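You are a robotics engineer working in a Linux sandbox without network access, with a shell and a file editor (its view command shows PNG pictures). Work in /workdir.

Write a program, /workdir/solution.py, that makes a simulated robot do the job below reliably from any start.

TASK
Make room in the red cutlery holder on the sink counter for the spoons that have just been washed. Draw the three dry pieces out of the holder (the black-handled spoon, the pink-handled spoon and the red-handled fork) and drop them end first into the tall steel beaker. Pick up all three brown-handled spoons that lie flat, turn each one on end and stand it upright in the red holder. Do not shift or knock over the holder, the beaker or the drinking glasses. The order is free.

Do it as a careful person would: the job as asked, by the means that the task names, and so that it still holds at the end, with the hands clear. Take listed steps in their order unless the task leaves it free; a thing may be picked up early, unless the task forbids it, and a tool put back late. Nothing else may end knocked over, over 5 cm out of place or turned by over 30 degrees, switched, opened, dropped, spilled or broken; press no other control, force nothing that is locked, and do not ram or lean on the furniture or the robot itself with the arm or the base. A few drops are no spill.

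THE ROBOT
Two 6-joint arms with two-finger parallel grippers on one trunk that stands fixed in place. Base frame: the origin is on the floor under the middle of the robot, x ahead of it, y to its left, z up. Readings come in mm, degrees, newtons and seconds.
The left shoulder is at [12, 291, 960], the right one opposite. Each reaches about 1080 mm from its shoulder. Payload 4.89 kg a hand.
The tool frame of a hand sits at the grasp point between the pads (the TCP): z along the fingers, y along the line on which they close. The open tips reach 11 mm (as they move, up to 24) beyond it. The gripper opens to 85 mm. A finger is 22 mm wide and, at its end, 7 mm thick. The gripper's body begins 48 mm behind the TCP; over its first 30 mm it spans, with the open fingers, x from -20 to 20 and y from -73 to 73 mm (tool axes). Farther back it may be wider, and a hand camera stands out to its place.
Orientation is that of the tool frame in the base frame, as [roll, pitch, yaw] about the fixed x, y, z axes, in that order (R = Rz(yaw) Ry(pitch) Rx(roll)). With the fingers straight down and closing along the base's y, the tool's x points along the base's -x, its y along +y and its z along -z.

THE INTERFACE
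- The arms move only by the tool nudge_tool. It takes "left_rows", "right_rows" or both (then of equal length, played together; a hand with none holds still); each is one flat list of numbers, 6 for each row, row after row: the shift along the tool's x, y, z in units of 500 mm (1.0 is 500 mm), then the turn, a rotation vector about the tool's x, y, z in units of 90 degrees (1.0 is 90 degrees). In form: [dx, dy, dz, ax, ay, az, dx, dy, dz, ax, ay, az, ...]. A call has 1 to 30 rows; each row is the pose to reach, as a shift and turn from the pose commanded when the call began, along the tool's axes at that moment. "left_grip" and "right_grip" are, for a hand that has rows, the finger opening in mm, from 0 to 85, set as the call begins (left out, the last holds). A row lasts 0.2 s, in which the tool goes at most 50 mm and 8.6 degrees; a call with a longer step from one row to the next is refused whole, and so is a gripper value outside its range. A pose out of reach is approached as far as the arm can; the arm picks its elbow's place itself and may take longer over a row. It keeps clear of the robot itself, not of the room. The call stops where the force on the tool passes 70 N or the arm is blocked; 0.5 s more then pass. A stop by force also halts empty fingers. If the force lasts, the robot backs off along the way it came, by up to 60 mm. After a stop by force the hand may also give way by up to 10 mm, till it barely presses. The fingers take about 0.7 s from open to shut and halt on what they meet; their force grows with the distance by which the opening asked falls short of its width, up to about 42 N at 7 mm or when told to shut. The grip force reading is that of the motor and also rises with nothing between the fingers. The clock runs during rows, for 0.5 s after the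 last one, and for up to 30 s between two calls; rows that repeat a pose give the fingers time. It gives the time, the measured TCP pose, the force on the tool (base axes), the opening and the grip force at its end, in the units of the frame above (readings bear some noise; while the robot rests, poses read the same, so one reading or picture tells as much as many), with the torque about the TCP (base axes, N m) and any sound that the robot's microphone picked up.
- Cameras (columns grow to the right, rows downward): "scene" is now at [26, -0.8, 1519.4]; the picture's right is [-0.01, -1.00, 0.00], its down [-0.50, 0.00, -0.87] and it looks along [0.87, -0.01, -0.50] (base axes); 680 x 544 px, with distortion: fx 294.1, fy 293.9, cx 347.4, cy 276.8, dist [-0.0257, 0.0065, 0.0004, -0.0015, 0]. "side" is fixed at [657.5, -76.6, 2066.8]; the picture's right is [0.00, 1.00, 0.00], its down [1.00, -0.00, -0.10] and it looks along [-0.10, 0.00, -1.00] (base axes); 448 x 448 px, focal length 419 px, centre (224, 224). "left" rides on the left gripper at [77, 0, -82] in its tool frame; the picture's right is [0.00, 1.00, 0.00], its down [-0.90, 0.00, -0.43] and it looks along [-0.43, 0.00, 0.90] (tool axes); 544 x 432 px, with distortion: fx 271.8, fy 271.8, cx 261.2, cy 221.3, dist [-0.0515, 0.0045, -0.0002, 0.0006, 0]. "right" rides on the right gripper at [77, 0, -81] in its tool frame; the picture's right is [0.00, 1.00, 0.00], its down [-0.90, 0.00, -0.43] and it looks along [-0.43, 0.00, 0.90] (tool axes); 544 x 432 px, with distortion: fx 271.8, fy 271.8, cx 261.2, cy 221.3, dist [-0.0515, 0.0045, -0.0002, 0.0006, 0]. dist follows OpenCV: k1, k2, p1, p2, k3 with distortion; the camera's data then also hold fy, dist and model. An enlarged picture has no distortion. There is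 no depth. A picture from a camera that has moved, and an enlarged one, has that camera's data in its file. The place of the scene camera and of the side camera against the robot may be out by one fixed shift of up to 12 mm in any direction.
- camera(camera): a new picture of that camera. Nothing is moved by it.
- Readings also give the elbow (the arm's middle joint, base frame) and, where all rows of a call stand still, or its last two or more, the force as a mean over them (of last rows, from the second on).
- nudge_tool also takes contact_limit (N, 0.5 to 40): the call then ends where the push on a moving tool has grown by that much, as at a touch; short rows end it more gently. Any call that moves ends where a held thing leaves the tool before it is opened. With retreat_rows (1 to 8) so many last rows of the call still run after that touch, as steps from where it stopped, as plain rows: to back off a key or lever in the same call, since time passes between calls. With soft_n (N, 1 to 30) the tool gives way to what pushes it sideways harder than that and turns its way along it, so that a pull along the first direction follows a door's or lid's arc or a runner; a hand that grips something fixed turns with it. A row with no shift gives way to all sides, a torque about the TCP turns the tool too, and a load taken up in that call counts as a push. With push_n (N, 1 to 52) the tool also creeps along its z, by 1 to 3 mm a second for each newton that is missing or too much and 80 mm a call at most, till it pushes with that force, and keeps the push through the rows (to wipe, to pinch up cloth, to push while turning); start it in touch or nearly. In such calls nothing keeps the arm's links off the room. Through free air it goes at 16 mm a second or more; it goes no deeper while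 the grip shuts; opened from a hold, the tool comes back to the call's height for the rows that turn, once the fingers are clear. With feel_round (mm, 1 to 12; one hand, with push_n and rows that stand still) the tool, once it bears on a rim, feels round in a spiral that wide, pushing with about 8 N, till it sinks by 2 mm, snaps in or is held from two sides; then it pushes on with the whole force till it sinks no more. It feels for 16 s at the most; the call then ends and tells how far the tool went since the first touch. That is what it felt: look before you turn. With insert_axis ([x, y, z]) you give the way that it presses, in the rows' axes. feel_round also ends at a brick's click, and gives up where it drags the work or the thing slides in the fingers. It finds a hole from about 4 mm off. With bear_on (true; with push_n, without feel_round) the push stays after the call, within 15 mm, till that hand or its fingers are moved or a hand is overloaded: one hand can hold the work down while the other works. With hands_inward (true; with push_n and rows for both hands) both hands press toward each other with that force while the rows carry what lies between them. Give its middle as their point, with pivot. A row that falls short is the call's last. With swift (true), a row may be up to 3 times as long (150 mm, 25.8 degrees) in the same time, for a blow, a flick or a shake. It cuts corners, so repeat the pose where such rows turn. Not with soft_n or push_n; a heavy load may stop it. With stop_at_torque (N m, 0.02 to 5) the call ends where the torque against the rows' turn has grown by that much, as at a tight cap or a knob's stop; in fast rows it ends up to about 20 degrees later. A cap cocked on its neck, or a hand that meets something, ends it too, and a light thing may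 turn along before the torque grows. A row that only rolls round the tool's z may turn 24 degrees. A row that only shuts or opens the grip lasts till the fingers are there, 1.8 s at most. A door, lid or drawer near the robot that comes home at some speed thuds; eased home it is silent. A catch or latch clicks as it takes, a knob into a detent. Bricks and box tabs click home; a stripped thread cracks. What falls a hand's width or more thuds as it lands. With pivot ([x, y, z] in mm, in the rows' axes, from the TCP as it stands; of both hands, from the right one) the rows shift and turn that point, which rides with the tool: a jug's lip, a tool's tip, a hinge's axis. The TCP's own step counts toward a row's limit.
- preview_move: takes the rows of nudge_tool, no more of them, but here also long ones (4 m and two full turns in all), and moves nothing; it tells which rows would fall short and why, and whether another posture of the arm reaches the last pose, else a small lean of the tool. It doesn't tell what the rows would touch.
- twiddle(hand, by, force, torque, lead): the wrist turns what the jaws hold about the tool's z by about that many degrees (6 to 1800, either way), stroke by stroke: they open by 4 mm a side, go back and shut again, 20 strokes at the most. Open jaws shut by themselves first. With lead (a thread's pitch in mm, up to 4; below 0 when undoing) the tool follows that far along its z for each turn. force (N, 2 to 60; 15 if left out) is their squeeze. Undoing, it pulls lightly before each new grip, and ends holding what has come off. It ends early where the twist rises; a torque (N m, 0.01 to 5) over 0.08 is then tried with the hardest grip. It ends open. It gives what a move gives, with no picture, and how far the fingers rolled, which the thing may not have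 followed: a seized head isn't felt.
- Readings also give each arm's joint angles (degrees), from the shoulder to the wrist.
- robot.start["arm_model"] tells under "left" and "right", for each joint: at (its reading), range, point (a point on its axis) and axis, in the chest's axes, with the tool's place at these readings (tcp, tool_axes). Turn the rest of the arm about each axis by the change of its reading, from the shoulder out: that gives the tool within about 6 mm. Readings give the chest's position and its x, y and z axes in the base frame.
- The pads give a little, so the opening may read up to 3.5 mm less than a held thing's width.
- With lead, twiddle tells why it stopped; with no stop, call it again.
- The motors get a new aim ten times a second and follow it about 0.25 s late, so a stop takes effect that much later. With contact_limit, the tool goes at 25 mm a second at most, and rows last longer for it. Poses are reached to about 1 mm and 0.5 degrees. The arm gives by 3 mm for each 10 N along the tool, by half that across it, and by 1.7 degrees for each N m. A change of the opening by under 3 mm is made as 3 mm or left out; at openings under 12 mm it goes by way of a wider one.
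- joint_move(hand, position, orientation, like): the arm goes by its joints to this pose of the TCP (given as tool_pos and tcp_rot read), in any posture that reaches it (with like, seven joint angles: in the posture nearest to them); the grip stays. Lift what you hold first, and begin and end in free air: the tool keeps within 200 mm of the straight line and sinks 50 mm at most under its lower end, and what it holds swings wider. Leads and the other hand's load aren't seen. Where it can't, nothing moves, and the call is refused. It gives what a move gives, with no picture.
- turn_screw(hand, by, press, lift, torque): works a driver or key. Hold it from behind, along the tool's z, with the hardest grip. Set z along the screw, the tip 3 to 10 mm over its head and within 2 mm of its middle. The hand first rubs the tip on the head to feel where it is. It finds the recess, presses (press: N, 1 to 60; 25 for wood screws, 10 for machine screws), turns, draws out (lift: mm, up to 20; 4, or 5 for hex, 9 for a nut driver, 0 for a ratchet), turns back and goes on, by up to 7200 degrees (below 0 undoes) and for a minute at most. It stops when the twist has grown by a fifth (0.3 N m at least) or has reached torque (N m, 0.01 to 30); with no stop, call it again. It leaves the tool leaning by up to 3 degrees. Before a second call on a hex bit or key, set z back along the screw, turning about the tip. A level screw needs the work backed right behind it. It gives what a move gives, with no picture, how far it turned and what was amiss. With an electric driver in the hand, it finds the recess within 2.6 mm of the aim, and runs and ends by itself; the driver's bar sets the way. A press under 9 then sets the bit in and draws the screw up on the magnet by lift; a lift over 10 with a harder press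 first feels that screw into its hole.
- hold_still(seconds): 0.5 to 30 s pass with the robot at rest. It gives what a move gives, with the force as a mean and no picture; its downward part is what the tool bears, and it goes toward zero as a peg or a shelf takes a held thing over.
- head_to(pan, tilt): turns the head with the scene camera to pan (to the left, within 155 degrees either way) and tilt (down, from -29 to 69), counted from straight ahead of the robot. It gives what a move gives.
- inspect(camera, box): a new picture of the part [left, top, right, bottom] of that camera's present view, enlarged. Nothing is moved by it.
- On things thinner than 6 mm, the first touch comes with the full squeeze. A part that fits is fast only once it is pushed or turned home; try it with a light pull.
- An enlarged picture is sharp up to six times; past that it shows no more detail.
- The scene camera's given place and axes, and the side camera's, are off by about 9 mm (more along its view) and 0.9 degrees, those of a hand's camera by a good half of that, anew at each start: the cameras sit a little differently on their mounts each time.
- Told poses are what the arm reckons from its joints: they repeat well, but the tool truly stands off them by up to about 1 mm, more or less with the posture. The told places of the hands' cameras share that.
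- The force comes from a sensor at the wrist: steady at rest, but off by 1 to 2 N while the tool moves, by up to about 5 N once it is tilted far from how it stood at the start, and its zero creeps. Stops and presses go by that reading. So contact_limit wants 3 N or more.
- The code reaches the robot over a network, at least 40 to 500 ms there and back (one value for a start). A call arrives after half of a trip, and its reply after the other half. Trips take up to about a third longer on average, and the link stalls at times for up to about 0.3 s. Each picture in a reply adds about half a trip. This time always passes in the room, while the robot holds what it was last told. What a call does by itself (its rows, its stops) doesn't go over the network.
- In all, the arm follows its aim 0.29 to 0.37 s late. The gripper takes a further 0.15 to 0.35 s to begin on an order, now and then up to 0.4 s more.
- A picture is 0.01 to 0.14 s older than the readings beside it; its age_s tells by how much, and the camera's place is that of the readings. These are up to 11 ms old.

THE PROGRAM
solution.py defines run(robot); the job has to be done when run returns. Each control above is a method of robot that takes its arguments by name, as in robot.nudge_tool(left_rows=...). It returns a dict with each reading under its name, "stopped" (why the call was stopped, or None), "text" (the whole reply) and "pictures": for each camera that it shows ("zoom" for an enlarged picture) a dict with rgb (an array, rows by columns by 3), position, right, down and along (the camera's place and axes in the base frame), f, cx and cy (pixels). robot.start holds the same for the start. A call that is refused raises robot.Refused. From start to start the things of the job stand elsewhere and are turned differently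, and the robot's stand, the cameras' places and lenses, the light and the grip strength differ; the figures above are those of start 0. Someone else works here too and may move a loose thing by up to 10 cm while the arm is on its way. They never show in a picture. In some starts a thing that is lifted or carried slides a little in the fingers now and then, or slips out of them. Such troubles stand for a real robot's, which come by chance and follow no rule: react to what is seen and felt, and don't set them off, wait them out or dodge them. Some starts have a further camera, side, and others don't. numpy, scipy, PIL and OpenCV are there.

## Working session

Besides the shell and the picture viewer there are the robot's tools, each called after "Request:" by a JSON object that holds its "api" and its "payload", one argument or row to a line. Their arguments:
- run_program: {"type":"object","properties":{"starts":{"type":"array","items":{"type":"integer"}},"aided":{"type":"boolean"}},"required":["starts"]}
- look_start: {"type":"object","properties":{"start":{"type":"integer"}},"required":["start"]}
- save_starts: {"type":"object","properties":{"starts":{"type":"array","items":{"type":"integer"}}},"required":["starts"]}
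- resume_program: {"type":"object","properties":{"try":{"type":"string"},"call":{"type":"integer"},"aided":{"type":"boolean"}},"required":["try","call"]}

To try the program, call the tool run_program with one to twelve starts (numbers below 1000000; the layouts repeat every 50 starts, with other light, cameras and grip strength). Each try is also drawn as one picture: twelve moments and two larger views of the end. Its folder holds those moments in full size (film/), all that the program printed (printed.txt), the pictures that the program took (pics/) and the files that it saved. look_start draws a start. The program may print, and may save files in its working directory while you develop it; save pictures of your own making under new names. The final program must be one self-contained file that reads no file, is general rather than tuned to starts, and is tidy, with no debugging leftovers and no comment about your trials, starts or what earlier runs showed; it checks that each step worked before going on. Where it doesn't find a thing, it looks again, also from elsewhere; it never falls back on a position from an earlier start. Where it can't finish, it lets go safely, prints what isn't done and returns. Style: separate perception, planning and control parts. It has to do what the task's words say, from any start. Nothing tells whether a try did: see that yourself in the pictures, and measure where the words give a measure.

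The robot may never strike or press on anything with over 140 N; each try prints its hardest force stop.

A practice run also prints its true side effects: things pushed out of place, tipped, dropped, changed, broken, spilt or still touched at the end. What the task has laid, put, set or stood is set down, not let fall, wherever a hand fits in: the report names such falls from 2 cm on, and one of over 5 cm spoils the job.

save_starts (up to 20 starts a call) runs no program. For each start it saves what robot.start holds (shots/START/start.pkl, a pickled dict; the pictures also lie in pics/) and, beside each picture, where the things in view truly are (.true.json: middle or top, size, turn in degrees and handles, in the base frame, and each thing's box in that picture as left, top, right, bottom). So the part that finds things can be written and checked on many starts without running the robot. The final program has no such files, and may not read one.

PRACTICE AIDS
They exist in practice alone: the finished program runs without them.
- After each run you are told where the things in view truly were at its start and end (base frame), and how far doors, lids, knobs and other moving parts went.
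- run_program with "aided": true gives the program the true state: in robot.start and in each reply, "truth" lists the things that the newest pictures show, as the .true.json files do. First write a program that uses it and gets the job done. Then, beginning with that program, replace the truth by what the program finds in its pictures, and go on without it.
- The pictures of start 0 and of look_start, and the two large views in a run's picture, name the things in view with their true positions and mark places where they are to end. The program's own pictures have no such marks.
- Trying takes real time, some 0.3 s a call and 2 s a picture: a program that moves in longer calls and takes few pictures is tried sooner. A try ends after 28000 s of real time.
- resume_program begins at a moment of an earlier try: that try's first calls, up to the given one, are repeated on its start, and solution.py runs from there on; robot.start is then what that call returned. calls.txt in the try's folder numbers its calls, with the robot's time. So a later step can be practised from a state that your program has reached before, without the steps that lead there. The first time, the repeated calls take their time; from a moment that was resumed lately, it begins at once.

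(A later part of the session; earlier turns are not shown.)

```bash
cd /workdir; mkdir -p dev; cat > dev/summ.py <<'E'
import json,glob,pickle,sys
for s in range(30):
    d=pickle.load(open(f'shots/{s}/start.pkl','rb'))
    th={}
    for f in glob.glob(f'shots/{s}/pics/*.true.json'):
        for t in json.load(open(f))['things']:
            th[(t['name'],tuple(t.get('centre',t.get('top'))))]=t
    print('==',s,list(d['pictures']),d['chest position'],d['left_tool_pos'],d['right_tool_pos'],d['head pan, tilt'])
    for k,t in sorted(th.items(),key=lambda kv:(kv[1].get('tilt',-1)>5,kv[0])):
        print('  ',k,t['size'],t['yaw'],t.get('tilt'),t.get('foot_top_z'))
E
python3 dev/summ.py
```

```text
== 0 ['scene', 'right', 'left', 'side'] [0.0, 0.2, 960.0] [348.3, 170.8, 1320.5] [366.4, -128.5, 1325.9] [-0.4, 29.9]
   ('cutlery holder', (790.0, 20.0, 924.0)) [150.0, 80.0] -90.0 None None
   ('spoon', (580.0, 60.0, 924.0)) [185.0, 30.0, 8.0] 0.0 0 [920.0, 928.0]
   ('spoon', (607.0, -29.0, 924.0)) [185.0, 30.0, 8.0] -168.0 0 [920.0, 928.0]
   ('spoon', (721.0, 349.0, 927.0)) [185.0, 30.0, 8.0] -39.0 0 [923.0, 931.0]
   ('steel beaker', (633.0, -370.0, 995.0)) [100.0, 100.0, 150.0] -99.0 0 [920.0, 1070.0]
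   ('fork', (823.0, 3.0, 1016.0)) [185.0, 19.0, 8.0] 0.0 83 [924.0, 1108.0]
   ('spoon', (791.0, 1.0, 1011.0)) [185.0, 30.0, 8.0] -1.0 67 [924.0, 1098.0]
   ('spoon', (804.0, 39.0, 1013.0)) [185.0, 30.0, 8.0] 16.0 71 [924.0, 1102.0]
== 1 ['scene', 'right', 'left', 'side'] [-0.1, -0.2, 959.9] [434.2, 191.7, 1261.7] [337.4, -191.3, 1298.2] [-10.3, 38.3]
   ('cutlery holder', (840.0, 20.0, 924.0)) [150.0, 80.0] -90.0 None None
   ('spoon', (602.0, -225.0, 924.0)) [185.0, 30.0, 8.0] 35.0 0 [920.0, 928.0]
   ('spoon', (620.0, -96.0, 924.0)) [185.0, 30.0, 8.0] 14.0 0 [920.0, 928.0]
   ('spoon', (764.0, 310.0, 927.0)) [185.0, 30.0, 8.0] 175.0 0 [923.0, 931.0]
   ('steel beaker', (604.0, -376.0, 995.0)) [100.0, 100.0, 150.0] -99.0 0 [920.0, 1070.0]
   ('fork', (873.0, 3.0, 1016.0)) [185.0, 19.0, 8.0] 0.0 83 [924.0, 1108.0]
   ('spoon', (841.0, 1.0, 1011.0)) [185.0, 30.0, 8.0] -1.0 67 [924.0, 1098.0]
   ('spoon', (854.0, 39.0, 1013.0)) [185.0, 30.0, 8.0] 16.0 71 [924.0, 1102.0]
== 2 ['scene', 'right', 'left', 'side'] [-0.0, 0.1, 959.8] [367.1, 125.4, 1260.6] [354.0, -159.2, 1293.6] [-6.8, 38.7]
   ('spoon', (562.0, 70.0, 924.0)) [185.0, 30.0, 8.0] -166.0 0 [920.0, 928.0]
   ('spoon', (611.0, -37.0, 924.0)) [185.0, 30.0, 8.0] -8.0 0 [920.0, 928.0]
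   ('spoon', (752.0, 368.0, 927.0)) [185.0, 30.0, 8.0] -123.0 0 [923.0, 931.0]
   ('steel beaker', (553.0, -383.0, 995.0)) [100.0, 100.0, 150.0] -109.0 0 [920.0, 1070.0]
   ('fork', (823.0, 3.0, 1016.0)) [185.0, 19.0, 8.0] 0.0 83 [924.0, 1108.0]
   ('spoon', (791.0, 1.0, 1011.0)) [185.0, 30.0, 8.0] -1.0 67 [924.0, 1098.0]
   ('spoon', (804.0, 38.0, 1013.0)) [185.0, 30.0, 8.0] 16.0 71 [924.0, 1102.0]
== 3 ['scene', 'right', 'left', 'side'] [-0.0, -0.0, 960.0] [368.5, 122.5, 1260.8] [359.9, -145.0, 1307.5] [-8.6, 48.7]
   ('cutlery holder', (740.0, 20.0, 924.0)) [150.0, 80.0] -90.0 None None
   ('spoon', (503.0, 25.0, 924.0)) [185.0, 30.0, 8.0] -179.0 0 [920.0, 928.0]
   ('spoon', (546.0, -134.0, 924.0)) [185.0, 30.0, 8.0] -3.0 0 [920.0, 928.0]
   ('spoon', (699.0, 290.0, 927.0)) [185.0, 30.0, 8.0] -136.0 0 [923.0, 931.0]
   ('steel beaker', (535.0, -314.0, 995.0)) [100.0, 100.0, 150.0] -5.0 0 [920.0, 1070.0]
   ('fork', (773.0, 3.0, 1016.0)) [185.0, 19.0, 8.0] 0.0 83 [924.0, 1108.0]
   ('spoon', (741.0, 1.0, 1011.0)) [185.0, 30.0, 8.0] -1.0 67 [924.0, 1098.0]
   ('spoon', (754.0, 38.0, 1013.0)) [185.0, 30.0, 8.0] 16.0 71 [924.0, 1102.0]
== 4 ['scene', 'right', 'left', 'side'] [-0.2, 0.1, 959.7] [350.2, 166.5, 1332.5] [348.7, -169.5, 1305.8] [0.8, 28.8]
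   ('spoon', (565.0, -164.0, 924.0)) [185.0, 30.0, 8.0] 108.0 0 [920.0, 928.0]
   ('spoon', (698.0, -13.0, 924.0)) [185.0, 30.0, 8.0] 127.0 0 [920.0, 928.0]
   ('spoon', (790.0, 327.0, 927.0)) [185.0, 30.0, 8.0] -12.0 0 [923.0, 931.0]
   ('steel beaker', (580.0, -365.0, 995.0)) [100.0, 100.0, 150.0] 2.0 0 [920.0, 1070.0]
   ('fork', (873.0, 3.0, 1016.0)) [185.0, 19.0, 8.0] 0.0 83 [924.0, 1108.0]
   ('spoon', (841.0, 1.0, 1011.0)) [185.0, 30.0, 8.0] -1.0 67 [924.0, 1098.0]
   ('spoon', (854.0, 39.0, 1013.0)) [185.0, 30.0, 8.0] 16.0 71 [924.0, 1102.0]
== 5 ['scene', 'right', 'left', 'side'] [-0.1, -0.1, 960.0] [343.3, 181.0, 1335.3] [370.9, -114.3, 1318.7] [-2.2, 37.6]
   ('spoon', (580.0, 60.0, 924.0)) [185.0, 30.0, 8.0] 0.0 0 [920.0, 928.0]
   ('spoon', (606.0, 402.0, 927.0)) [185.0, 30.0, 8.0] 70.0 0 [923.0, 931.0]
   ('spoon', (608.0, -97.0, 924.0)) [185.0, 30.0, 8.0] -6.0 0 [920.0, 928.0]
   ('steel beaker', (615.0, -332.0, 995.0)) [100.0, 100.0, 150.0] 89.0 0 [920.0, 1070.0]
   ('fork', (823.0, 3.0, 1016.0)) [185.0, 19.0, 8.0] 0.0 83 [924.0, 1108.0]
   ('spoon', (791.0, 1.0, 1011.0)) [185.0, 30.0, 8.0] -1.0 67 [924.0, 1098.0]
   ('spoon', (804.0, 39.0, 1013.0)) [185.0, 30.0, 8.0] 16.0 71 [924.0, 1102.0]
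== 6 ['scene', 'right', 'left', 'side'] [-0.2, -0.1, 960.1] [440.8, 177.6, 1261.5] [366.5, -126.7, 1315.7] [0.6, 34.3]
   ('cutlery holder', (840.0, 20.0, 924.0)) [150.0, 80.0] -90.0 None None
   ('spoon', (620.0, 34.0, 924.0)) [185.0, 30.0, 8.0] 1.0 0 [920.0, 928.0]
   ('spoon', (621.0, -77.0, 924.0)) [185.0, 30.0, 8.0] -147.0 0 [920.0, 928.0]
   ('spoon', (772.0, 411.0, 927.0)) [185.0, 30.0, 8.0] 118.0 0 [923.0, 931.0]
   ('steel beaker', (595.0, -283.0, 995.0)) [100.0, 100.0, 150.0] -122.0 0 [920.0, 1070.0]
   ('fork', (873.0, 3.0, 1016.0)) [185.0, 19.0, 8.0] 0.0 83 [924.0, 1108.0]
   ('spoon', (841.0, 1.0, 1011.0)) [185.0, 30.0, 8.0] -1.0 67 [924.0, 1098.0]
   ('spoon', (854.0, 38.0, 1013.0)) [185.0, 30.0, 8.0] 16.0 71 [924.0, 1102.0]
== 7 ['scene', 'right', 'left', 'side'] [-0.0, -0.0, 960.0] [362.2, 139.5, 1261.2] [370.1, -116.8, 1260.3] [-2.6, 42.1]
   ('cutlery holder', (790.0, 20.0, 924.0)) [150.0, 80.0] -90.0 None None
   ('spoon', (566.0, -28.0, 924.0)) [185.0, 30.0, 8.0] -173.0 0 [920.0, 928.0]
   ('spoon', (580.0, 60.0, 924.0)) [185.0, 30.0, 8.0] 0.0 0 [920.0, 928.0]
   ('spoon', (805.0, 301.0, 927.0)) [185.0, 30.0, 8.0] 154.0 0 [923.0, 931.0]
   ('steel beaker', (550.0, -276.0, 995.0)) [100.0, 100.0, 150.0] -50.0 0 [920.0, 1070.0]
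   ('fork', (823.0, 3.0, 1016.0)) [185.0, 19.0, 8.0] 0.0 83 [924.0, 1108.0]
   ('spoon', (791.0, 1.0, 1011.0)) [185.0, 30.0, 8.0] -1.0 67 [924.0, 1098.0]
   ('spoon', (804.0, 38.0, 1013.0)) [185.0, 30.0, 8.0] 16.0 71 [924.0, 1102.0]
== 8 ['scene', 'right', 'left', 'side'] [-0.4, -0.2, 960.1] [347.6, 172.5, 1285.0] [371.4, -113.0, 1260.8] [5.5, 34.3]
   ('spoon', (509.0, -83.0, 924.0)) [185.0, 30.0, 8.0] -105.0 0 [920.0, 928.0]
   ('spoon', (580.0, 60.0, 924.0)) [185.0, 30.0, 8.0] 0.0 0 [920.0, 928.0]
   ('spoon', (810.0, 405.0, 927.0)) [185.0, 30.0, 8.0] -31.0 0 [923.0, 931.0]
   ('steel beaker', (631.0, -243.0, 995.0)) [100.0, 100.0, 150.0] 1.0 0 [920.0, 1070.0]
   ('fork', (823.0, 3.0, 1016.0)) [185.0, 19.0, 8.0] 0.0 83 [924.0, 1108.0]
   ('spoon', (791.0, 1.0, 1011.0)) [185.0, 30.0, 8.0] -1.0 67 [924.0, 1098.0]
   ('spoon', (804.0, 38.0, 1013.0)) [185.0, 30.0, 8.0] 16.0 71 [924.0, 1102.0]
== 9 ['scene', 'right', 'left', 'side'] [0.0, -0.0, 960.2] [373.4, 105.1, 1261.0] [361.5, -141.3, 1307.9] [-8.5, 44.7]
   ('cutlery holder', (790.0, -30.0, 924.0)) [150.0, 80.0] -90.0 None None
   ('spoon', (563.0, -137.0, 924.0)) [185.0, 30.0, 8.0] 177.0 0 [920.0, 928.0]
   ('spoon', (580.0, 10.0, 924.0)) [185.0, 30.0, 8.0] 0.0 0 [920.0, 928.0]
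   ('spoon', (824.0, 275.0, 927.0)) [185.0, 30.0, 8.0] 140.0 0 [923.0, 931.0]
   ('steel beaker', (606.0, -428.0, 995.0)) [100.0, 100.0, 150.0] 9.0 0 [920.0, 1070.0]
   ('fork', (823.0, -47.0, 1016.0)) [185.0, 19.0, 8.0] 0.0 83 [924.0, 1108.0]
   ('spoon', (791.0, -49.0, 1011.0)) [185.0, 30.0, 8.0] -1.0 67 [924.0, 1098.0]
   ('spoon', (804.0, -12.0, 1013.0)) [185.0, 30.0, 8.0] 16.0 71 [924.0, 1102.0]
== 10 ['scene', 'right', 'left', 'side'] [-0.1, -0.0, 960.0] [378.6, 85.3, 1261.8] [437.6, -182.8, 1261.0] [-14.5, 39.2]
   ('cutlery holder', (740.0, -30.0, 924.0)) [150.0, 80.0] -90.0 None None
   ('cutlery holder', (740.0, -30.0, 1002.0)) [165.0, 100.0, 165.0] -90.0 0 [920.0, 1085.0]
   ('spoon', (516.0, -143.0, 924.0)) [185.0, 30.0, 8.0] -63.0 0 [920.0, 928.0]
   ('spoon', (570.0, 183.0, 927.0)) [185.0, 30.0, 8.0] 75.0 0 [923.0, 931.0]
   ('spoon', (582.0, 2.0, 924.0)) [185.0, 30.0, 8.0] 176.0 0 [920.0, 928.0]
   ('steel beaker', (484.0, -316.0, 995.0)) [100.0, 100.0, 150.0] -55.0 0 [920.0, 1070.0]
   ('drinking glass', (760.0, -277.0, 970.0)) [67.0, 64.0, 92.0] -90.0 180 [924.0, 1016.0]
   ('fork', (773.0, -47.0, 1016.0)) [185.0, 19.0, 8.0] 0.0 83 [924.0, 1108.0]
   ('spoon', (741.0, -49.0, 1011.0)) [185.0, 30.0, 8.0] -1.0 67 [924.0, 1098.0]
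   ('spoon', (754.0, -12.0, 1013.0)) [185.0, 30.0, 8.0] 16.0 71 [924.0, 1102.0]
== 11 ['scene', 'right', 'left', 'side'] [0.0, 0.1, 960.1] [363.1, 136.5, 1260.8] [351.1, -166.5, 1333.4] [5.1, 47.4]
   ('spoon', (580.0, 60.0, 924.0)) [185.0, 30.0, 8.0] 0.0 0 [920.0, 928.0]
   ('spoon', (619.0, -96.0, 924.0)) [185.0, 30.0, 8.0] 124.0 0 [920.0, 928.0]
   ('spoon', (638.0, 326.0, 927.0)) [185.0, 30.0, 8.0] 90.0 0 [923.0, 931.0]
   ('steel beaker', (604.0, -286.0, 995.0)) [100.0, 100.0, 150.0] 102.0 0 [920.0, 1070.0]
   ('fork', (823.0, 3.0, 1016.0)) [185.0, 19.0, 8.0] 0.0 83 [924.0, 1108.0]
   ('spoon', (791.0, 1.0, 1011.0)) [185.0, 30.0, 8.0] -1.0 67 [924.0, 1098.0]
   ('spoon', (804.0, 39.0, 1013.0)) [185.0, 30.0, 8.0] 16.0 71 [924.0, 1102.0]
== 12 ['scene', 'right', 'left', 'side'] [-0.0, -0.1, 959.9] [361.6, 139.0, 1321.8] [436.8, -184.1, 1260.7] [-4.1, 34.8]
   ('spoon', (554.0, -111.0, 924.0)) [185.0, 30.0, 8.0] -26.0 0 [920.0, 928.0]
   ('spoon', (580.0, 10.0, 924.0)) [185.0, 30.0, 8.0] 0.0 0 [920.0, 928.0]
   ('spoon', (784.0, 203.0, 927.0)) [185.0, 30.0, 8.0] -1.0 0 [923.0, 931.0]
   ('steel beaker', (621.0, -245.0, 995.0)) [100.0, 100.0, 150.0] 24.0 0 [920.0, 1070.0]
   ('fork', (823.0, -47.0, 1016.0)) [185.0, 19.0, 8.0] 0.0 83 [924.0, 1108.0]
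   ('spoon', (791.0, -49.0, 1011.0)) [185.0, 30.0, 8.0] -1.0 67 [924.0, 1098.0]
   ('spoon', (804.0, -11.0, 1013.0)) [185.0, 30.0, 8.0] 16.0 71 [924.0, 1102.0]
== 13 ['scene', 'right', 'left', 'side'] [-0.0, 0.1, 960.1] [361.5, 140.7, 1327.6] [366.0, -128.3, 1260.6] [-2.2, 45.2]
   ('cutlery holder', (740.0, 20.0, 924.0)) [150.0, 80.0] -90.0 None None
   ('spoon', (500.0, 93.0, 924.0)) [185.0, 30.0, 8.0] -1.0 0 [920.0, 928.0]
   ('spoon', (531.0, -63.0, 924.0)) [185.0, 30.0, 8.0] 176.0 0 [920.0, 928.0]
   ('spoon', (692.0, 255.0, 927.0)) [185.0, 30.0, 8.0] 102.0 0 [923.0, 931.0]
   ('steel beaker', (513.0, -206.0, 995.0)) [100.0, 100.0, 150.0] 21.0 0 [920.0, 1070.0]
   ('fork', (773.0, 3.0, 1016.0)) [185.0, 19.0, 8.0] 0.0 83 [924.0, 1108.0]
   ('spoon', (741.0, 1.0, 1011.0)) [185.0, 30.0, 8.0] -1.0 67 [924.0, 1098.0]
   ('spoon', (754.0, 38.0, 1013.0)) [185.0, 30.0, 8.0] 16.0 71 [924.0, 1102.0]
== 14 ['scene', 'right', 'left', 'side'] [-0.0, -0.1, 959.9] [440.3, 176.6, 1260.9] [349.8, -167.8, 1311.8] [-5.9, 33.8]
   ('cutlery holder', (790.0, -30.0, 924.0)) [150.0, 80.0] -90.0 None None
   ('spoon', (520.0, 17.0, 924.0)) [185.0, 30.0, 8.0] -92.0 0 [920.0, 928.0]
   ('spoon', (554.0, -120.0, 924.0)) [185.0, 30.0, 8.0] 1.0 0 [920.0, 928.0]
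   ('spoon', (771.0, 243.0, 927.0)) [185.0, 30.0, 8.0] -77.0 0 [923.0, 931.0]
   ('steel beaker', (536.0, -249.0, 995.0)) [100.0, 100.0, 150.0] -150.0 0 [920.0, 1070.0]
   ('fork', (823.0, -47.0, 1016.0)) [185.0, 19.0, 8.0] 0.0 83 [924.0, 1108.0]
   ('spoon', (791.0, -49.0, 1011.0)) [185.0, 30.0, 8.0] -1.0 67 [924.0, 1098.0]
   ('spoon', (804.0, -11.0, 1013.0)) [185.0, 30.0, 8.0] 16.0 71 [924.0, 1102.0]
== 15 ['scene', 'right', 'left', 'side'] [-0.0, -0.0, 960.1] [353.6, 157.9, 1337.1] [376.9, -91.2, 1261.1] [3.4, 45.4]
   ('cutlery holder', (790.0, 70.0, 924.0)) [150.0, 80.0] -90.0 None None
   ('spoon', (580.0, 110.0, 924.0)) [185.0, 30.0, 8.0] 0.0 0 [920.0, 928.0]
   ('spoon', (598.0, -18.0, 924.0)) [185.0, 30.0, 8.0] 52.0 0 [920.0, 928.0]
   ('spoon', (746.0, 491.0, 927.0)) [185.0, 30.0, 8.0] -22.0 0 [923.0, 931.0]
   ('steel beaker', (530.0, -212.0, 995.0)) [100.0, 100.0, 150.0] -105.0 0 [920.0, 1070.0]
   ('fork', (823.0, 53.0, 1016.0)) [185.0, 19.0, 8.0] 0.0 83 [924.0, 1108.0]
   ('spoon', (791.0, 51.0, 1011.0)) [185.0, 30.0, 8.0] -1.0 67 [924.0, 1098.0]
   ('spoon', (804.0, 89.0, 1013.0)) [185.0, 30.0, 8.0] 16.0 71 [924.0, 1102.0]
== 16 ['scene', 'right', 'left', 'side'] [0.1, 0.2, 960.2] [365.7, 131.8, 1261.5] [346.8, -173.6, 1296.5] [-2.3, 40.5]
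   ('cutlery holder', (840.0, -30.0, 924.0)) [150.0, 80.0] -90.0 None None
   ('spoon', (630.0, 10.0, 924.0)) [185.0, 30.0, 8.0] 0.0 0 [920.0, 928.0]
   ('spoon', (668.0, -120.0, 924.0)) [185.0, 30.0, 8.0] 141.0 0 [920.0, 928.0]
   ('spoon', (818.0, 342.0, 927.0)) [185.0, 30.0, 8.0] -130.0 0 [923.0, 931.0]
   ('steel beaker', (586.0, -270.0, 995.0)) [100.0, 100.0, 150.0] -103.0 0 [920.0, 1070.0]
   ('fork', (873.0, -47.0, 1016.0)) [185.0, 19.0, 8.0] 0.0 83 [924.0, 1108.0]
   ('spoon', (841.0, -49.0, 1011.0)) [185.0, 30.0, 8.0] -1.0 67 [924.0, 1098.0]
   ('spoon', (854.0, -11.0, 1013.0)) [185.0, 30.0, 8.0] 16.0 71 [924.0, 1102.0]
== 17 ['scene', 'right', 'left', 'side'] [0.0, -0.0, 960.0] [367.0, 127.1, 1331.3] [436.0, -185.8, 1260.8] [-4.0, 38.7]
   ('cutlery holder', (790.0, 20.0, 924.0)) [150.0, 80.0] -90.0 None None
   ('spoon', (555.0, -22.0, 924.0)) [185.0, 30.0, 8.0] -7.0 0 [920.0, 928.0]
   ('spoon', (580.0, 60.0, 924.0)) [185.0, 30.0, 8.0] 0.0 0 [920.0, 928.0]
   ('spoon', (715.0, 193.0, 927.0)) [185.0, 30.0, 8.0] 168.0 0 [923.0, 931.0]
   ('steel beaker', (611.0, -123.0, 995.0)) [100.0, 100.0, 150.0] 8.0 0 [920.0, 1070.0]
   ('fork', (823.0, 3.0, 1016.0)) [185.0, 19.0, 8.0] 0.0 83 [924.0, 1108.0]
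   ('spoon', (791.0, 1.0, 1011.0)) [185.0, 30.0, 8.0] -1.0 67 [924.0, 1098.0]
   ('spoon', (804.0, 39.0, 1013.0)) [185.0, 30.0, 8.0] 16.0 71 [924.0, 1102.0]
== 18 ['scene', 'right', 'left', 'side'] [-0.1, -0.0, 960.1] [374.9, 102.9, 1260.7] [353.4, -159.4, 1311.0] [0.0, 42.4]
   ('spoon', (594.0, 32.0, 924.0)) [185.0, 30.0, 8.0] 179.0 0 [920.0, 928.0]
   ('spoon', (639.0, -218.0, 924.0)) [185.0, 30.0, 8.0] -70.0 0 [920.0, 928.0]
   ('spoon', (639.0, 379.0, 927.0)) [185.0, 30.0, 8.0] 75.0 0 [923.0, 931.0]
   ('steel beaker', (612.0, -404.0, 995.0)) [100.0, 100.0, 150.0] -115.0 0 [920.0, 1070.0]
   ('fork', (823.0, -47.0, 1016.0)) [185.0, 19.0, 8.0] 0.0 83 [924.0, 1108.0]
   ('spoon', (791.0, -49.0, 1011.0)) [185.0, 30.0, 8.0] -1.0 67 [924.0, 1098.0]
   ('spoon', (804.0, -11.0, 1013.0)) [185.0, 30.0, 8.0] 16.0 71 [924.0, 1102.0]
== 19 ['scene', 'right', 'left', 'side'] [-0.2, -0.0, 960.0] [421.7, 217.3, 1260.8] [360.0, -145.1, 1291.6] [-4.3, 39.3]
   ('spoon', (630.0, 60.0, 924.0)) [185.0, 30.0, 8.0] 0.0 0 [920.0, 928.0]
   ('spoon', (661.0, -94.0, 924.0)) [185.0, 30.0, 8.0] 86.0 0 [920.0, 928.0]
   ('spoon', (729.0, 333.0, 927.0)) [185.0, 30.0, 8.0] 164.0 0 [923.0, 931.0]
   ('steel beaker', (685.0, -376.0, 995.0)) [100.0, 100.0, 150.0] -9.0 0 [920.0, 1070.0]
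   ('fork', (873.0, 3.0, 1016.0)) [185.0, 19.0, 8.0] 0.0 83 [924.0, 1108.0]
   ('spoon', (841.0, 1.0, 1011.0)) [185.0, 30.0, 8.0] -1.0 67 [924.0, 1098.0]
   ('spoon', (854.0, 38.0, 1013.0)) [185.0, 30.0, 8.0] 16.0 71 [924.0, 1102.0]
== 20 ['scene', 'right', 'left', 'side'] [-0.0, 0.0, 960.1] [372.6, 107.6, 1262.0] [437.3, -183.3, 1261.4] [-12.5, 45.2]
   ('spoon', (607.0, -19.0, 924.0)) [185.0, 30.0, 8.0] 106.0 0 [920.0, 928.0]
   ('spoon', (667.0, -166.0, 924.0)) [185.0, 30.0, 8.0] 9.0 0 [920.0, 928.0]
   ('spoon', (769.0, 118.0, 927.0)) [185.0, 30.0, 8.0] 167.0 0 [923.0, 931.0]
   ('steel beaker', (611.0, -397.0, 995.0)) [100.0, 100.0, 150.0] 100.0 0 [920.0, 1070.0]
   ('fork', (873.0, -47.0, 1016.0)) [185.0, 19.0, 8.0] 0.0 83 [924.0, 1108.0]
   ('spoon', (841.0, -49.0, 1011.0)) [185.0, 30.0, 8.0] -1.0 67 [924.0, 1098.0]
   ('spoon', (854.0, -12.0, 1013.0)) [185.0, 30.0, 8.0] 16.0 71 [924.0, 1102.0]
== 21 ['scene', 'right', 'left', 'side'] [0.0, 0.1, 959.8] [325.1, 211.8, 1315.2] [365.9, -128.9, 1261.0] [3.7, 40.0]
   ('spoon', (516.0, 163.0, 924.0)) [185.0, 30.0, 8.0] -79.0 0 [920.0, 928.0]
   ('spoon', (592.0, -52.0, 924.0)) [185.0, 30.0, 8.0] 27.0 0 [920.0, 928.0]
   ('spoon', (708.0, 325.0, 927.0)) [185.0, 30.0, 8.0] 79.0 0 [923.0, 931.0]
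   ('steel beaker', (538.0, -255.0, 995.0)) [100.0, 100.0, 150.0] -175.0 0 [920.0, 1070.0]
   ('fork', (823.0, 53.0, 1016.0)) [185.0, 19.0, 8.0] 0.0 83 [924.0, 1108.0]
   ('spoon', (791.0, 51.0, 1011.0)) [185.0, 30.0, 8.0] -1.0 67 [924.0, 1098.0]
   ('spoon', (804.0, 89.0, 1013.0)) [185.0, 30.0, 8.0] 16.0 71 [924.0, 1102.0]
== 22 ['scene', 'right', 'left', 'side'] [-0.0, 0.2, 959.9] [376.3, 93.3, 1261.2] [407.6, -242.4, 1297.2] [-13.1, 37.9]
   ('cutlery holder', (740.0, -30.0, 924.0)) [150.0, 80.0] -90.0 None None
   ('spoon', (500.0, -182.0, 924.0)) [185.0, 30.0, 8.0] 21.0 0 [920.0, 928.0]
   ('spoon', (523.0, -6.0, 924.0)) [185.0, 30.0, 8.0] 140.0 0 [920.0, 928.0]
   ('spoon', (684.0, 228.0, 927.0)) [185.0, 30.0, 8.0] -123.0 0 [923.0, 931.0]
   ('steel beaker', (495.0, -376.0, 995.0)) [100.0, 100.0, 150.0] -149.0 0 [920.0, 1070.0]
   ('fork', (773.0, -47.0, 1016.0)) [185.0, 19.0, 8.0] 0.0 83 [924.0, 1108.0]
   ('spoon', (741.0, -49.0, 1011.0)) [185.0, 30.0, 8.0] -1.0 67 [924.0, 1098.0]
   ('spoon', (754.0, -11.0, 1013.0)) [185.0, 30.0, 8.0] 16.0 71 [924.0, 1102.0]
== 23 ['scene', 'right', 'left', 'side'] [-0.1, 0.1, 959.9] [360.8, 143.9, 1335.8] [440.3, -176.4, 1261.2] [-11.9, 43.3]
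   ('spoon', (557.0, 20.0, 924.0)) [185.0, 30.0, 8.0] -15.0 0 [920.0, 928.0]
   ('spoon', (613.0, -133.0, 924.0)) [185.0, 30.0, 8.0] 61.0 0 [920.0, 928.0]
   ('spoon', (638.0, 193.0, 927.0)) [185.0, 30.0, 8.0] 39.0 0 [923.0, 931.0]
   ('steel beaker', (573.0, -344.0, 995.0)) [100.0, 100.0, 150.0] -29.0 0 [920.0, 1070.0]
   ('fork', (823.0, -47.0, 1016.0)) [185.0, 19.0, 8.0] 0.0 83 [924.0, 1108.0]
   ('spoon', (791.0, -49.0, 1011.0)) [185.0, 30.0, 8.0] -1.0 67 [924.0, 1098.0]
   ('spoon', (804.0, -11.0, 1013.0)) [185.0, 30.0, 8.0] 16.0 71 [924.0, 1102.0]
== 24 ['scene', 'right', 'left', 'side'] [-0.0, 0.0, 960.0] [378.9, 84.0, 1261.0] [347.9, -172.3, 1295.7] [-5.1, 39.8]
   ('spoon', (530.0, -54.0, 924.0)) [185.0, 30.0, 8.0] 167.0 0 [920.0, 928.0]
   ('spoon', (575.0, -205.0, 924.0)) [185.0, 30.0, 8.0] -90.0 0 [920.0, 928.0]
   ('spoon', (658.0, 384.0, 927.0)) [185.0, 30.0, 8.0] 85.0 0 [923.0, 931.0]
   ('steel beaker', (549.0, -470.0, 995.0)) [100.0, 100.0, 150.0] 103.0 0 [920.0, 1070.0]
   ('fork', (773.0, -47.0, 1016.0)) [185.0, 19.0, 8.0] 0.0 83 [924.0, 1108.0]
   ('spoon', (741.0, -49.0, 1011.0)) [185.0, 30.0, 8.0] -1.0 67 [924.0, 1098.0]
   ('spoon', (754.0, -11.0, 1013.0)) [185.0, 30.0, 8.0] 16.0 71 [924.0, 1102.0]
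== 25 ['scene', 'right', 'left', 'side'] [0.0, 0.2, 960.1] [433.8, 191.8, 1261.3] [372.5, -108.3, 1328.8] [-1.0, 33.0]
   ('spoon', (646.0, -50.0, 924.0)) [185.0, 30.0, 8.0] -42.0 0 [920.0, 928.0]
   ('spoon', (657.0, 81.0, 924.0)) [185.0, 30.0, 8.0] 176.0 0 [920.0, 928.0]
   ('spoon', (759.0, 412.0, 927.0)) [185.0, 30.0, 8.0] 24.0 0 [923.0, 931.0]
   ('steel beaker', (661.0, -384.0, 995.0)) [100.0, 100.0, 150.0] 143.0 0 [920.0, 1070.0]
   ('fork', (873.0, 3.0, 1016.0)) [185.0, 19.0, 8.0] 0.0 83 [924.0, 1108.0]
   ('spoon', (841.0, 1.0, 1011.0)) [185.0, 30.0, 8.0] -1.0 67 [924.0, 1098.0]
   ('spoon', (854.0, 38.0, 1013.0)) [185.0, 30.0, 8.0] 16.0 71 [924.0, 1102.0]
== 26 ['scene', 'right', 'left', 'side'] [0.1, 0.0, 960.0] [365.5, 127.2, 1329.0] [435.7, -185.5, 1261.0] [-4.1, 46.8]
   ('cutlery holder', (740.0, 20.0, 924.0)) [150.0, 80.0] -90.0 None None
   ('spoon', (543.0, -113.0, 924.0)) [185.0, 30.0, 8.0] -24.0 0 [920.0, 928.0]
   ('spoon', (550.0, 32.0, 924.0)) [185.0, 30.0, 8.0] -129.0 0 [920.0, 928.0]
   ('spoon', (679.0, 356.0, 927.0)) [185.0, 30.0, 8.0] 143.0 0 [923.0, 931.0]
   ('steel beaker', (516.0, -293.0, 995.0)) [100.0, 100.0, 150.0] -77.0 0 [920.0, 1070.0]
   ('drinking glass', (760.0, -227.0, 970.0)) [67.0, 64.0, 92.0] -90.0 180 [924.0, 1016.0]
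   ('fork', (773.0, 3.0, 1016.0)) [185.0, 19.0, 8.0] 0.0 83 [924.0, 1108.0]
   ('spoon', (741.0, 1.0, 1011.0)) [185.0, 30.0, 8.0] -1.0 67 [924.0, 1098.0]
   ('spoon', (754.0, 39.0, 1013.0)) [185.0, 30.0, 8.0] 16.0 71 [924.0, 1102.0]
== 27 ['scene', 'right', 'left', 'side'] [-0.0, 0.1, 960.0] [362.7, 137.1, 1293.8] [434.8, -189.6, 1261.0] [1.8, 34.6]
   ('spoon', (542.0, -61.0, 924.0)) [185.0, 30.0, 8.0] 3.0 0 [920.0, 928.0]
   ('spoon', (564.0, 45.0, 924.0)) [185.0, 30.0, 8.0] -10.0 0 [920.0, 928.0]
   ('spoon', (684.0, 414.0, 927.0)) [185.0, 30.0, 8.0] 114.0 0 [923.0, 931.0]
   ('steel beaker', (577.0, -310.0, 995.0)) [100.0, 100.0, 150.0] -113.0 0 [920.0, 1070.0]
   ('drinking glass', (760.0, -227.0, 970.0)) [67.0, 64.0, 92.0] -90.0 180 [924.0, 1016.0]
   ('fork', (773.0, 3.0, 1016.0)) [185.0, 19.0, 8.0] 0.0 83 [924.0, 1108.0]
   ('spoon', (741.0, 1.0, 1011.0)) [185.0, 30.0, 8.0] -1.0 67 [924.0, 1098.0]
   ('spoon', (754.0, 39.0, 1013.0)) [185.0, 30.0, 8.0] 16.0 71 [924.0, 1102.0]
== 28 ['scene', 'right', 'left', 'side'] [-0.1, 0.1, 960.1] [352.1, 162.9, 1289.9] [369.2, -119.5, 1280.8] [-5.4, 32.2]
   ('cutlery holder', (790.0, 20.0, 924.0)) [150.0, 80.0] -90.0 None None
   ('spoon', (550.0, 41.0, 924.0)) [185.0, 30.0, 8.0] 1.0 0 [920.0, 928.0]
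   ('spoon', (553.0, -86.0, 924.0)) [185.0, 30.0, 8.0] 60.0 0 [920.0, 928.0]
   ('spoon', (796.0, 371.0, 927.0)) [185.0, 30.0, 8.0] 94.0 0 [923.0, 931.0]
   ('steel beaker', (566.0, -450.0, 995.0)) [100.0, 100.0, 150.0] 126.0 0 [920.0, 1070.0]
   ('fork', (823.0, 3.0, 1016.0)) [185.0, 19.0, 8.0] 0.0 83 [924.0, 1108.0]
   ('spoon', (791.0, 1.0, 1011.0)) [185.0, 30.0, 8.0] -1.0 67 [924.0, 1098.0]
   ('spoon', (804.0, 38.0, 1013.0)) [185.0, 30.0, 8.0] 16.0 71 [924.0, 1102.0]
== 29 ['scene', 'right', 'left', 'side'] [0.0, 0.1, 959.9] [344.3, 179.4, 1329.3] [366.0, -129.1, 1261.0] [9.0, 34.4]
   ('spoon', (530.0, -20.0, 924.0)) [185.0, 30.0, 8.0] 0.0 0 [920.0, 928.0]
   ('spoon', (530.0, 60.0, 924.0)) [185.0, 30.0, 8.0] 0.0 0 [920.0, 928.0]
   ('spoon', (624.0, 302.0, 927.0)) [185.0, 30.0, 8.0] -50.0 0 [923.0, 931.0]
   ('steel beaker', (528.0, -172.0, 995.0)) [100.0, 100.0, 150.0] 48.0 0 [920.0, 1070.0]
   ('fork', (773.0, 3.0, 1016.0)) [185.0, 19.0, 8.0] 0.0 83 [924.0, 1108.0]
   ('spoon', (741.0, 1.0, 1011.0)) [185.0, 30.0, 8.0] -1.0 67 [924.0, 1098.0]
   ('spoon', (754.0, 39.0, 1013.0)) [185.0, 30.0, 8.0] 16.0 71 [924.0, 1102.0]
```

```bash
cd /workdir; python3 -c "
from PIL import Image
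W=Image.new('RGB',(448*4,260*5))
for s in range(20):
    W.paste(Image.open(f'shots/{s}/pics/000_side.png').crop((0,188,448,448)),((s%4)*448,(s//4)*260))
W.save('dev/m.png')
"
```

```text
(no output)
```

View /workdir/dev/m.png

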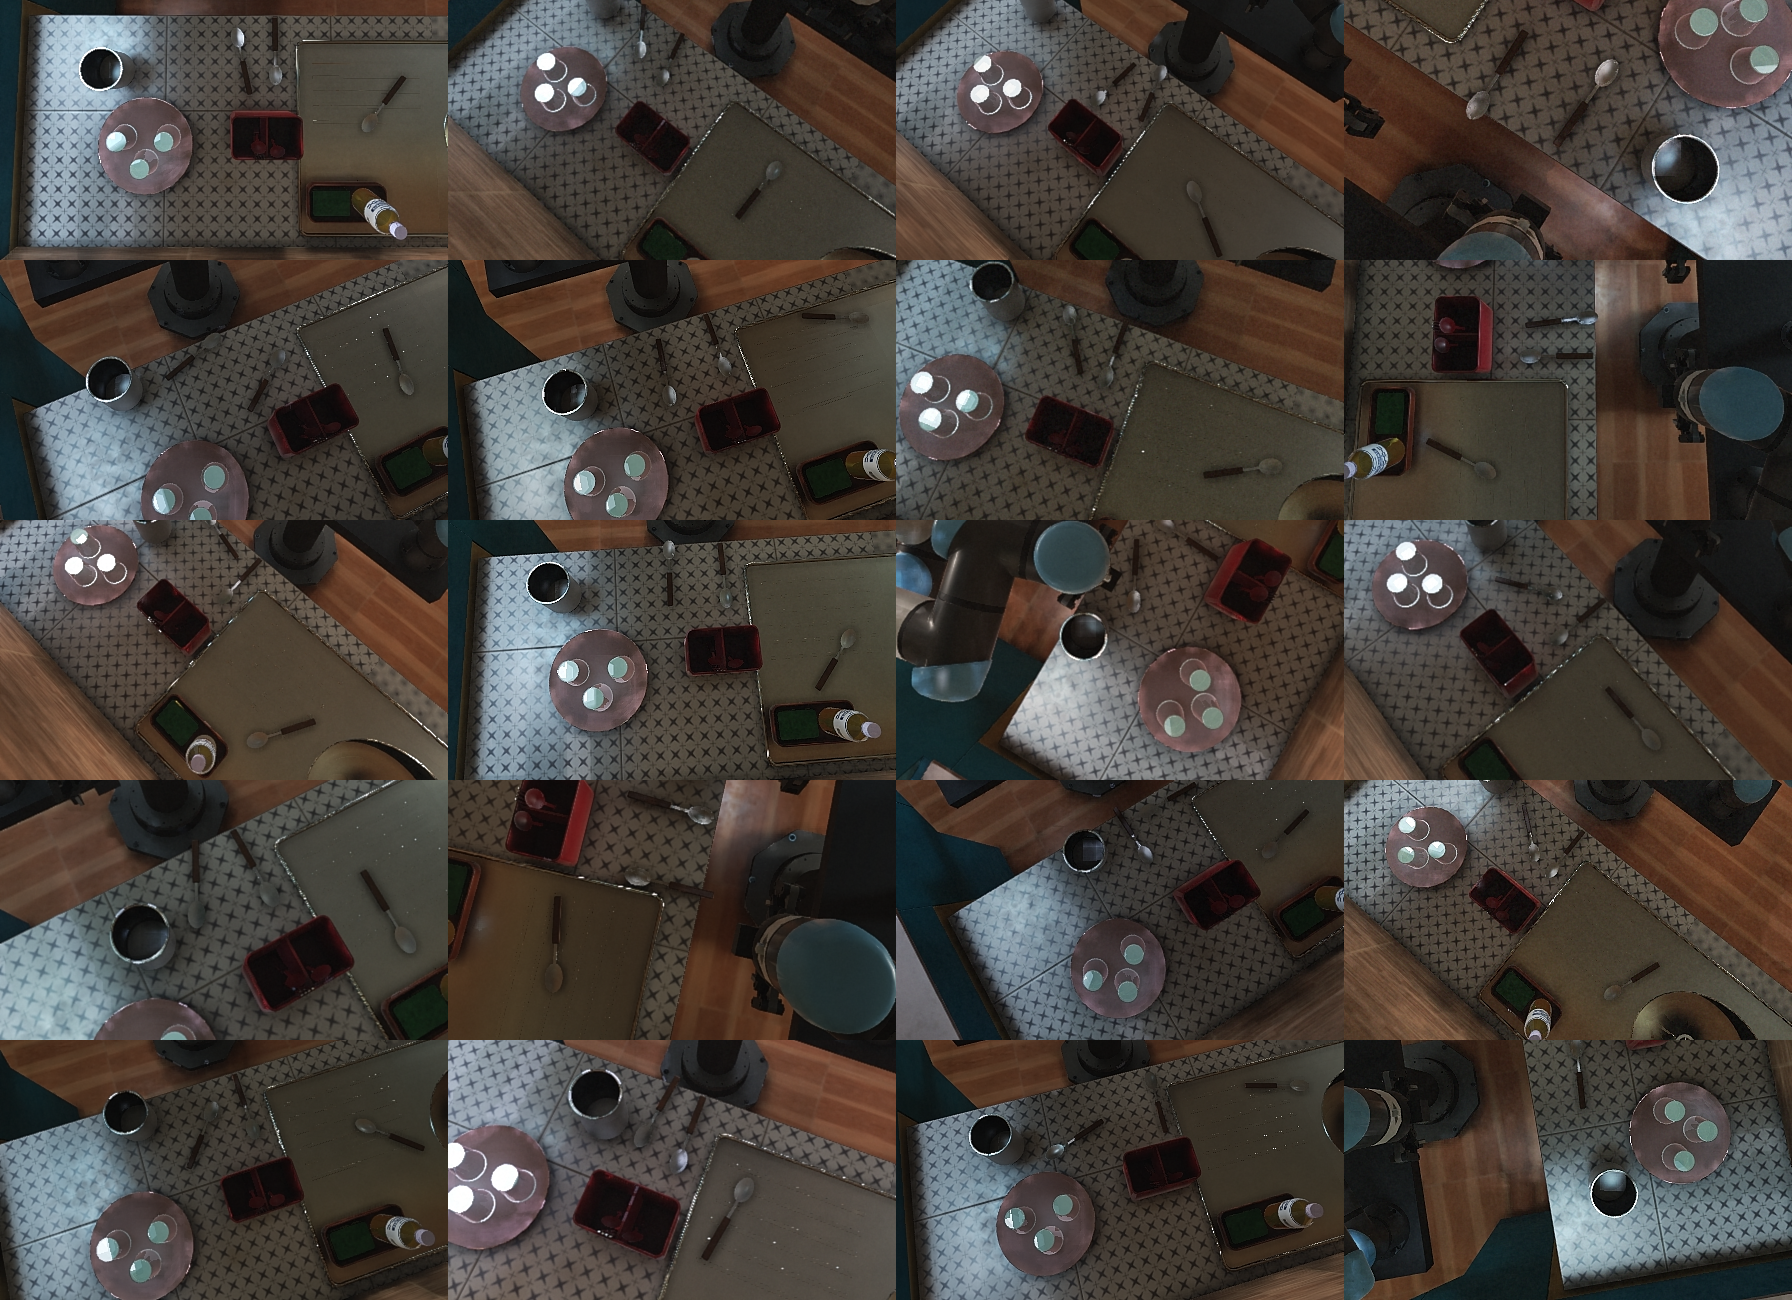

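```bash
cd /workdir; cat > dev/base.py <<'E'
import math, pickle
import numpy as np, cv2
from scipy.spatial.transform import Rotation as Rot

def unit(v):
    v=np.asarray(v,float); return v/np.linalg.norm(v)
def frame(z,x):
    z=unit(z); x=np.asarray(x,float); x=unit(x-z*(x@z)); return np.column_stack([x,np.cross(z,x),z])
def rot(axis,deg): return Rot.from_rotvec(unit(axis)*math.radians(deg)).as_matrix()
DOWN=frame([0,0,-1],[-1,0,0])
class Bot:
    def __init__(s,robot):
        s.r=robot; s.last=robot.start; s.log=[]
    def pose(s,h):
        return np.array(s.last[h+'_tool_pos'],float),Rot.from_euler('xyz',s.last[h+'_tcp_rot'],degrees=True).as_matrix()
    def rows(s,h,p,R,step=45,turn=8):
        p0,R0=s.pose(h)
        d=R0.T@(np.asarray(p,float)-p0); a=np.degrees(Rot.from_matrix(R0.T@R).as_rotvec())
        n=max(1,math.ceil(np.linalg.norm(d)/step),math.ceil(np.linalg.norm(a)/turn))
        return [float(v) for k in range(1,n+1) for v in (*(d*k/n/500),*(a*k/n/90))]
    def move(s,h,p,R=None,grip=None,step=45,turn=8,**kw):
        if R is None: R=s.pose(h)[1]
        kw[h+'_rows']=s.rows(h,p,R,step,turn)
        if grip is not None: kw[h+'_grip']=grip
        s.last=s.r.nudge_tool(**kw)
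        s.say(h,p,R)
        return s.last
    def say(s,h,p,R):
        q,Q=s.pose(h); L=s.last
        print(h,'t',L['time'],'p',q,'err',np.round(q-p,1),'rerr',np.round(np.degrees(Rot.from_matrix(Q@R.T).as_rotvec()),1),'F',L[h+'_contact_force'],'T',L[h+'_wrist_torque'],'open',L[h+'_opening'],L[h+'_finger_force'],L['stopped'],list(L.get('pictures',{})))
    def grip(s,h,w):
        p,R=s.pose(h)
        s.last=s.r.nudge_tool(**{h+'_rows':[0.]*6,h+'_grip':w}); s.say(h,p,R); return s.last
    def cam(s,c,tag=''):
        r=s.r.camera(camera=c); s.log.append((tag,c,None,r)); return r['pictures'][c]
    def zoom(s,c,box,tag=''):
        r=s.r.inspect(camera=c,box=[int(b) for b in box]); s.log.append((tag,c,box,r)); return r['pictures']['zoom']
    def save(s,name='log.pkl'):
        pickle.dump(s.log,open(name,'wb'))
def project(pic,P):
    P=np.asarray(P,float); d=P-pic['position']
    z=d@pic['along']; x=d@pic['right']/z; y=d@pic['down']/z
    if 'dist' in pic:
        k1,k2,p1,p2,k3=pic['dist']; r=x*x+y*y; k=1+k1*r+k2*r*r+k3*r**3
        x,y=x*k+2*p1*x*y+p2*(r+2*x*x),y*k+p1*(r+2*y*y)+2*p2*x*y
    return np.stack([pic['cx']+pic['f']*x,pic['cy']+pic.get('fy',pic['f'])*y],-1)
def boxat(pic,P,half):
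    u,v=project(pic,P); H,W=pic['rgb'].shape[:2]
    u=np.clip(u,half,W-half); v=np.clip(v,half,H-half)
    return [u-half,v-half,u+half,v+half]
E
cat > dev/e1.py <<'E'
def run(robot):
    b=Bot(robot)
    sc=robot.start['pictures']['scene']
    z=b.zoom('scene',boxat(sc,[810,20,1070],45))
    print({k:(v if k!='rgb' else v.shape) for k,v in z.items()})
    print(b.log[-1][3]['text'])
    b.move('left',[350,400,1300],DOWN)
    print(b.last['text'])
    b.move('right',[760,20,1170],DOWN)
    p=b.cam('right')
    z=b.zoom('right',boxat(p,[820,20,1085],110))
    print({k:(v if k!='rgb' else v.shape) for k,v in z.items()})
    R=rot([0,0,1],90)@rot([0,1,0],-25)@DOWN
    b.move('right',[810,-70,1150],R)
    p=b.cam('right')
    z=b.zoom('right',boxat(p,[820,10,1085],80))
    b.move('right',[620,20,1170],DOWN)
    R=rot([0,1,0],25)@DOWN
    b.move('right',[610,60,1000],R)
    p=b.cam('right')
    z=b.zoom('right',[140,0,380,432])
    print({k:(v if k!='rgb' else v.shape) for k,v in z.items()})
    R=rot([0,0,1],90)@rot([0,1,0],-40)@DOWN
    b.move('right',[580,-70,970],R)
    p=b.cam('right')
    z=b.zoom('right',boxat(p,[580,60,924],120))
    z=b.zoom('right',boxat(p,[630,60,924],55))
    b.move('right',[450,-200,1250],DOWN)
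    b.move('right',[350,-400,1300],DOWN)
    b.last=robot.head_to(pan=0,tilt=45)
    print(b.last['text'],list(b.last['pictures']))
    p=b.cam('scene')
    b.zoom('scene',[130,190,560,380])
    b.save()
E
cat dev/base.py dev/e1.py > solution.py
```

```text
(no output)
```

Request:
{"api": "run_program", "payload": {
  "starts": [0],
  "aided": true
}}

```text
start 0: the program ran to its end; ended at 34 s after 21 calls; force stops 0; side effects: none; picture: runs/003_start0/film.png
truly, at the start (base frame, mm): spoon middle [791.0, 1.0, 1011.0], turned -1.0 degrees; steel beaker middle [633.0, -370.0, 995.0], turned -99.0 degrees; fork middle [823.0, 3.0, 1016.0], turned 0.0 degrees; spoon middle [804.0, 39.0, 1013.0], turned 16.0 degrees; spoon middle [721.0, 349.0, 927.0], turned -39.0 degrees; cutlery holder top [790.0, 20.0, 924.0], turned -90.0 degrees; spoon middle [580.0, 60.0, 924.0], turned 0.0 degrees; spoon middle [607.0, -29.0, 924.0], turned -168.0 degrees
truly, at the end (base frame, mm): spoon middle [791.0, 1.0, 1011.0], turned -1.0 degrees; steel beaker middle [633.0, -370.0, 995.0], turned -99.0 degrees; fork middle [823.0, 3.0, 1016.0], turned 0.0 degrees; spoon middle [804.0, 39.0, 1013.0], turned 16.0 degrees; spoon middle [721.0, 349.0, 927.0], turned -39.0 degrees; cutlery holder top [790.0, 20.0, 924.0], turned -90.0 degrees; spoon middle [580.0, 60.0, 924.0], turned 0.0 degrees; spoon middle [607.0, -29.0, 924.0], turned -168.0 degrees
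68.0, 62.0, 89.9, 25.2]
right_elbow: [16.1, -433.0, 1382.8]
left joints allow a turn about the tool's z of: [150.0, -190.0]
chest position: [0.1, 0.2, 960.0]
chest axes: [[1.0, 0.0, -0.0001], [0.0, 1.0, 0.0], [0.0001, 0.0, 1.0]]
head pan, tilt: [-0.4, 29.9]
right t 5.9 p [ 719.2    4.3 1184. ] err [-40.8 -15.7  14. ] rerr [ 0.2 -0.2 -0.1] F [-0.3, 0.2, 0.1] T [-0.03, -0.02, 0.01] open 85.1 0.0 None []
{'position': array([ 641.4,    3.5, 1265.7]), 'right': array([0.0015, 1.    , 0.0031]), 'down': array([ 0.9   , -0.0027,  0.4359]), 'along': array([ 0.4359,  0.0022, -0.9   ]), 'f': 517.4, 'cx': 236.5, 'cy': 35.2, 'age_s': 0.045, 'rgb': (435, 544, 3)}
right t 10.7 p [ 810.6  -70.7 1150. ] err [ 0.6 -0.7  0. ] rerr [ 0.2 -0.1 -0.1] F [-0.3, -0.6, 0.6] T [0.03, -0.07, 0.0] open 85.1 0.1 None []
right t 15.5 p [ 619.    20.4 1170.2] err [-1.   0.4  0.2] rerr [-0.3 -0.   0.1] F [0.3, 0.0, 0.6] T [0.02, 0.05, 0.0] open 85.1 0.2 None []
right t 17.4 p [ 610.1   60.2 1000.1] err [0.1 0.2 0.1] rerr [-0.2 -0.3  0.4] F [0.9, -1.3, 0.3] T [0.19, 0.07, -0.04] open 85.1 0.1 None []
{'position': array([ 573.8,   59.3, 1106.5]), 'right': array([-0.0058,  1.    , -0.0028]), 'down': array([0.9999, 0.0058, 0.0141]), 'along': array([ 0.0141, -0.0027, -0.9999]), 'f': 261.8, 'cx': 273.3, 'cy': 223.1, 'age_s': 0.045, 'rgb': (435, 544, 3)}
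right t 22.7 p [579.9 -70.4 970. ] err [-0.1 -0.4  0. ] rerr [ 0.5  0.2 -0.4] F [-0.5, -1.1, 1.7] T [-0.04, -0.08, -0.04] open 85.1 0.0 None []
right t 28.2 p [ 449.6 -198.6 1250.5] err [-0.4  1.4  0.5] rerr [-0.1 -0.1 -0. ] F [0.3, -0.1, -0.5] T [0.02, 0.06, -0.01] open 85.1 0.0 None []
right t 30.5 p [ 351.4 -399.5 1300.2] err [1.4 0.5 0.2] rerr [-0.1 -0.1 -0. ] F [-0.4, -0.5, 0.2] T [0.06, -0.05, 0.0] open 85.1 0.1 None []
time: 32.1
left_tool_pos: [350.1, 400.2, 1300.2]
left_tcp_rot: [179.9, 0.0, -180.0]
left_contact_force: [0.2, -0.3, -0.1]
left_wrist_torque: [0.04, 0.03, 0.0]
left_opening: 85.1
left_finger_force: 0.0
left_joint angles: [-23.4, -25.2, 0.0, 84.9, 59.8, 90.1, -23.5]
left_elbow: [-102.9, 341.9, 1345.0]
right_tool_pos: [351.5, -400.5, 1300.1]
right_tcp_rot: [-179.8, -0.1, -180.0]
right_contact_force: [-0.4, 0.0, 0.1]
right_wrist_torque: [0.01, -0.05, 0.01]
right_opening: 85.1
right_finger_force: 0.2
right_joint angles: [-23.2, -24.9, 0.0, 84.8, 59.9, 90.2, -23.3]
right_elbow: [-102.2, -342.9, 1345.0]
chest position: [0.0, 0.2, 960.0]
chest axes: [[1.0, 0.0, 0.0], [0.0, 1.0, 0.0], [0.0, 0.0, 1.0]]
head pan, tilt: [-0.1, 45.0] []
```

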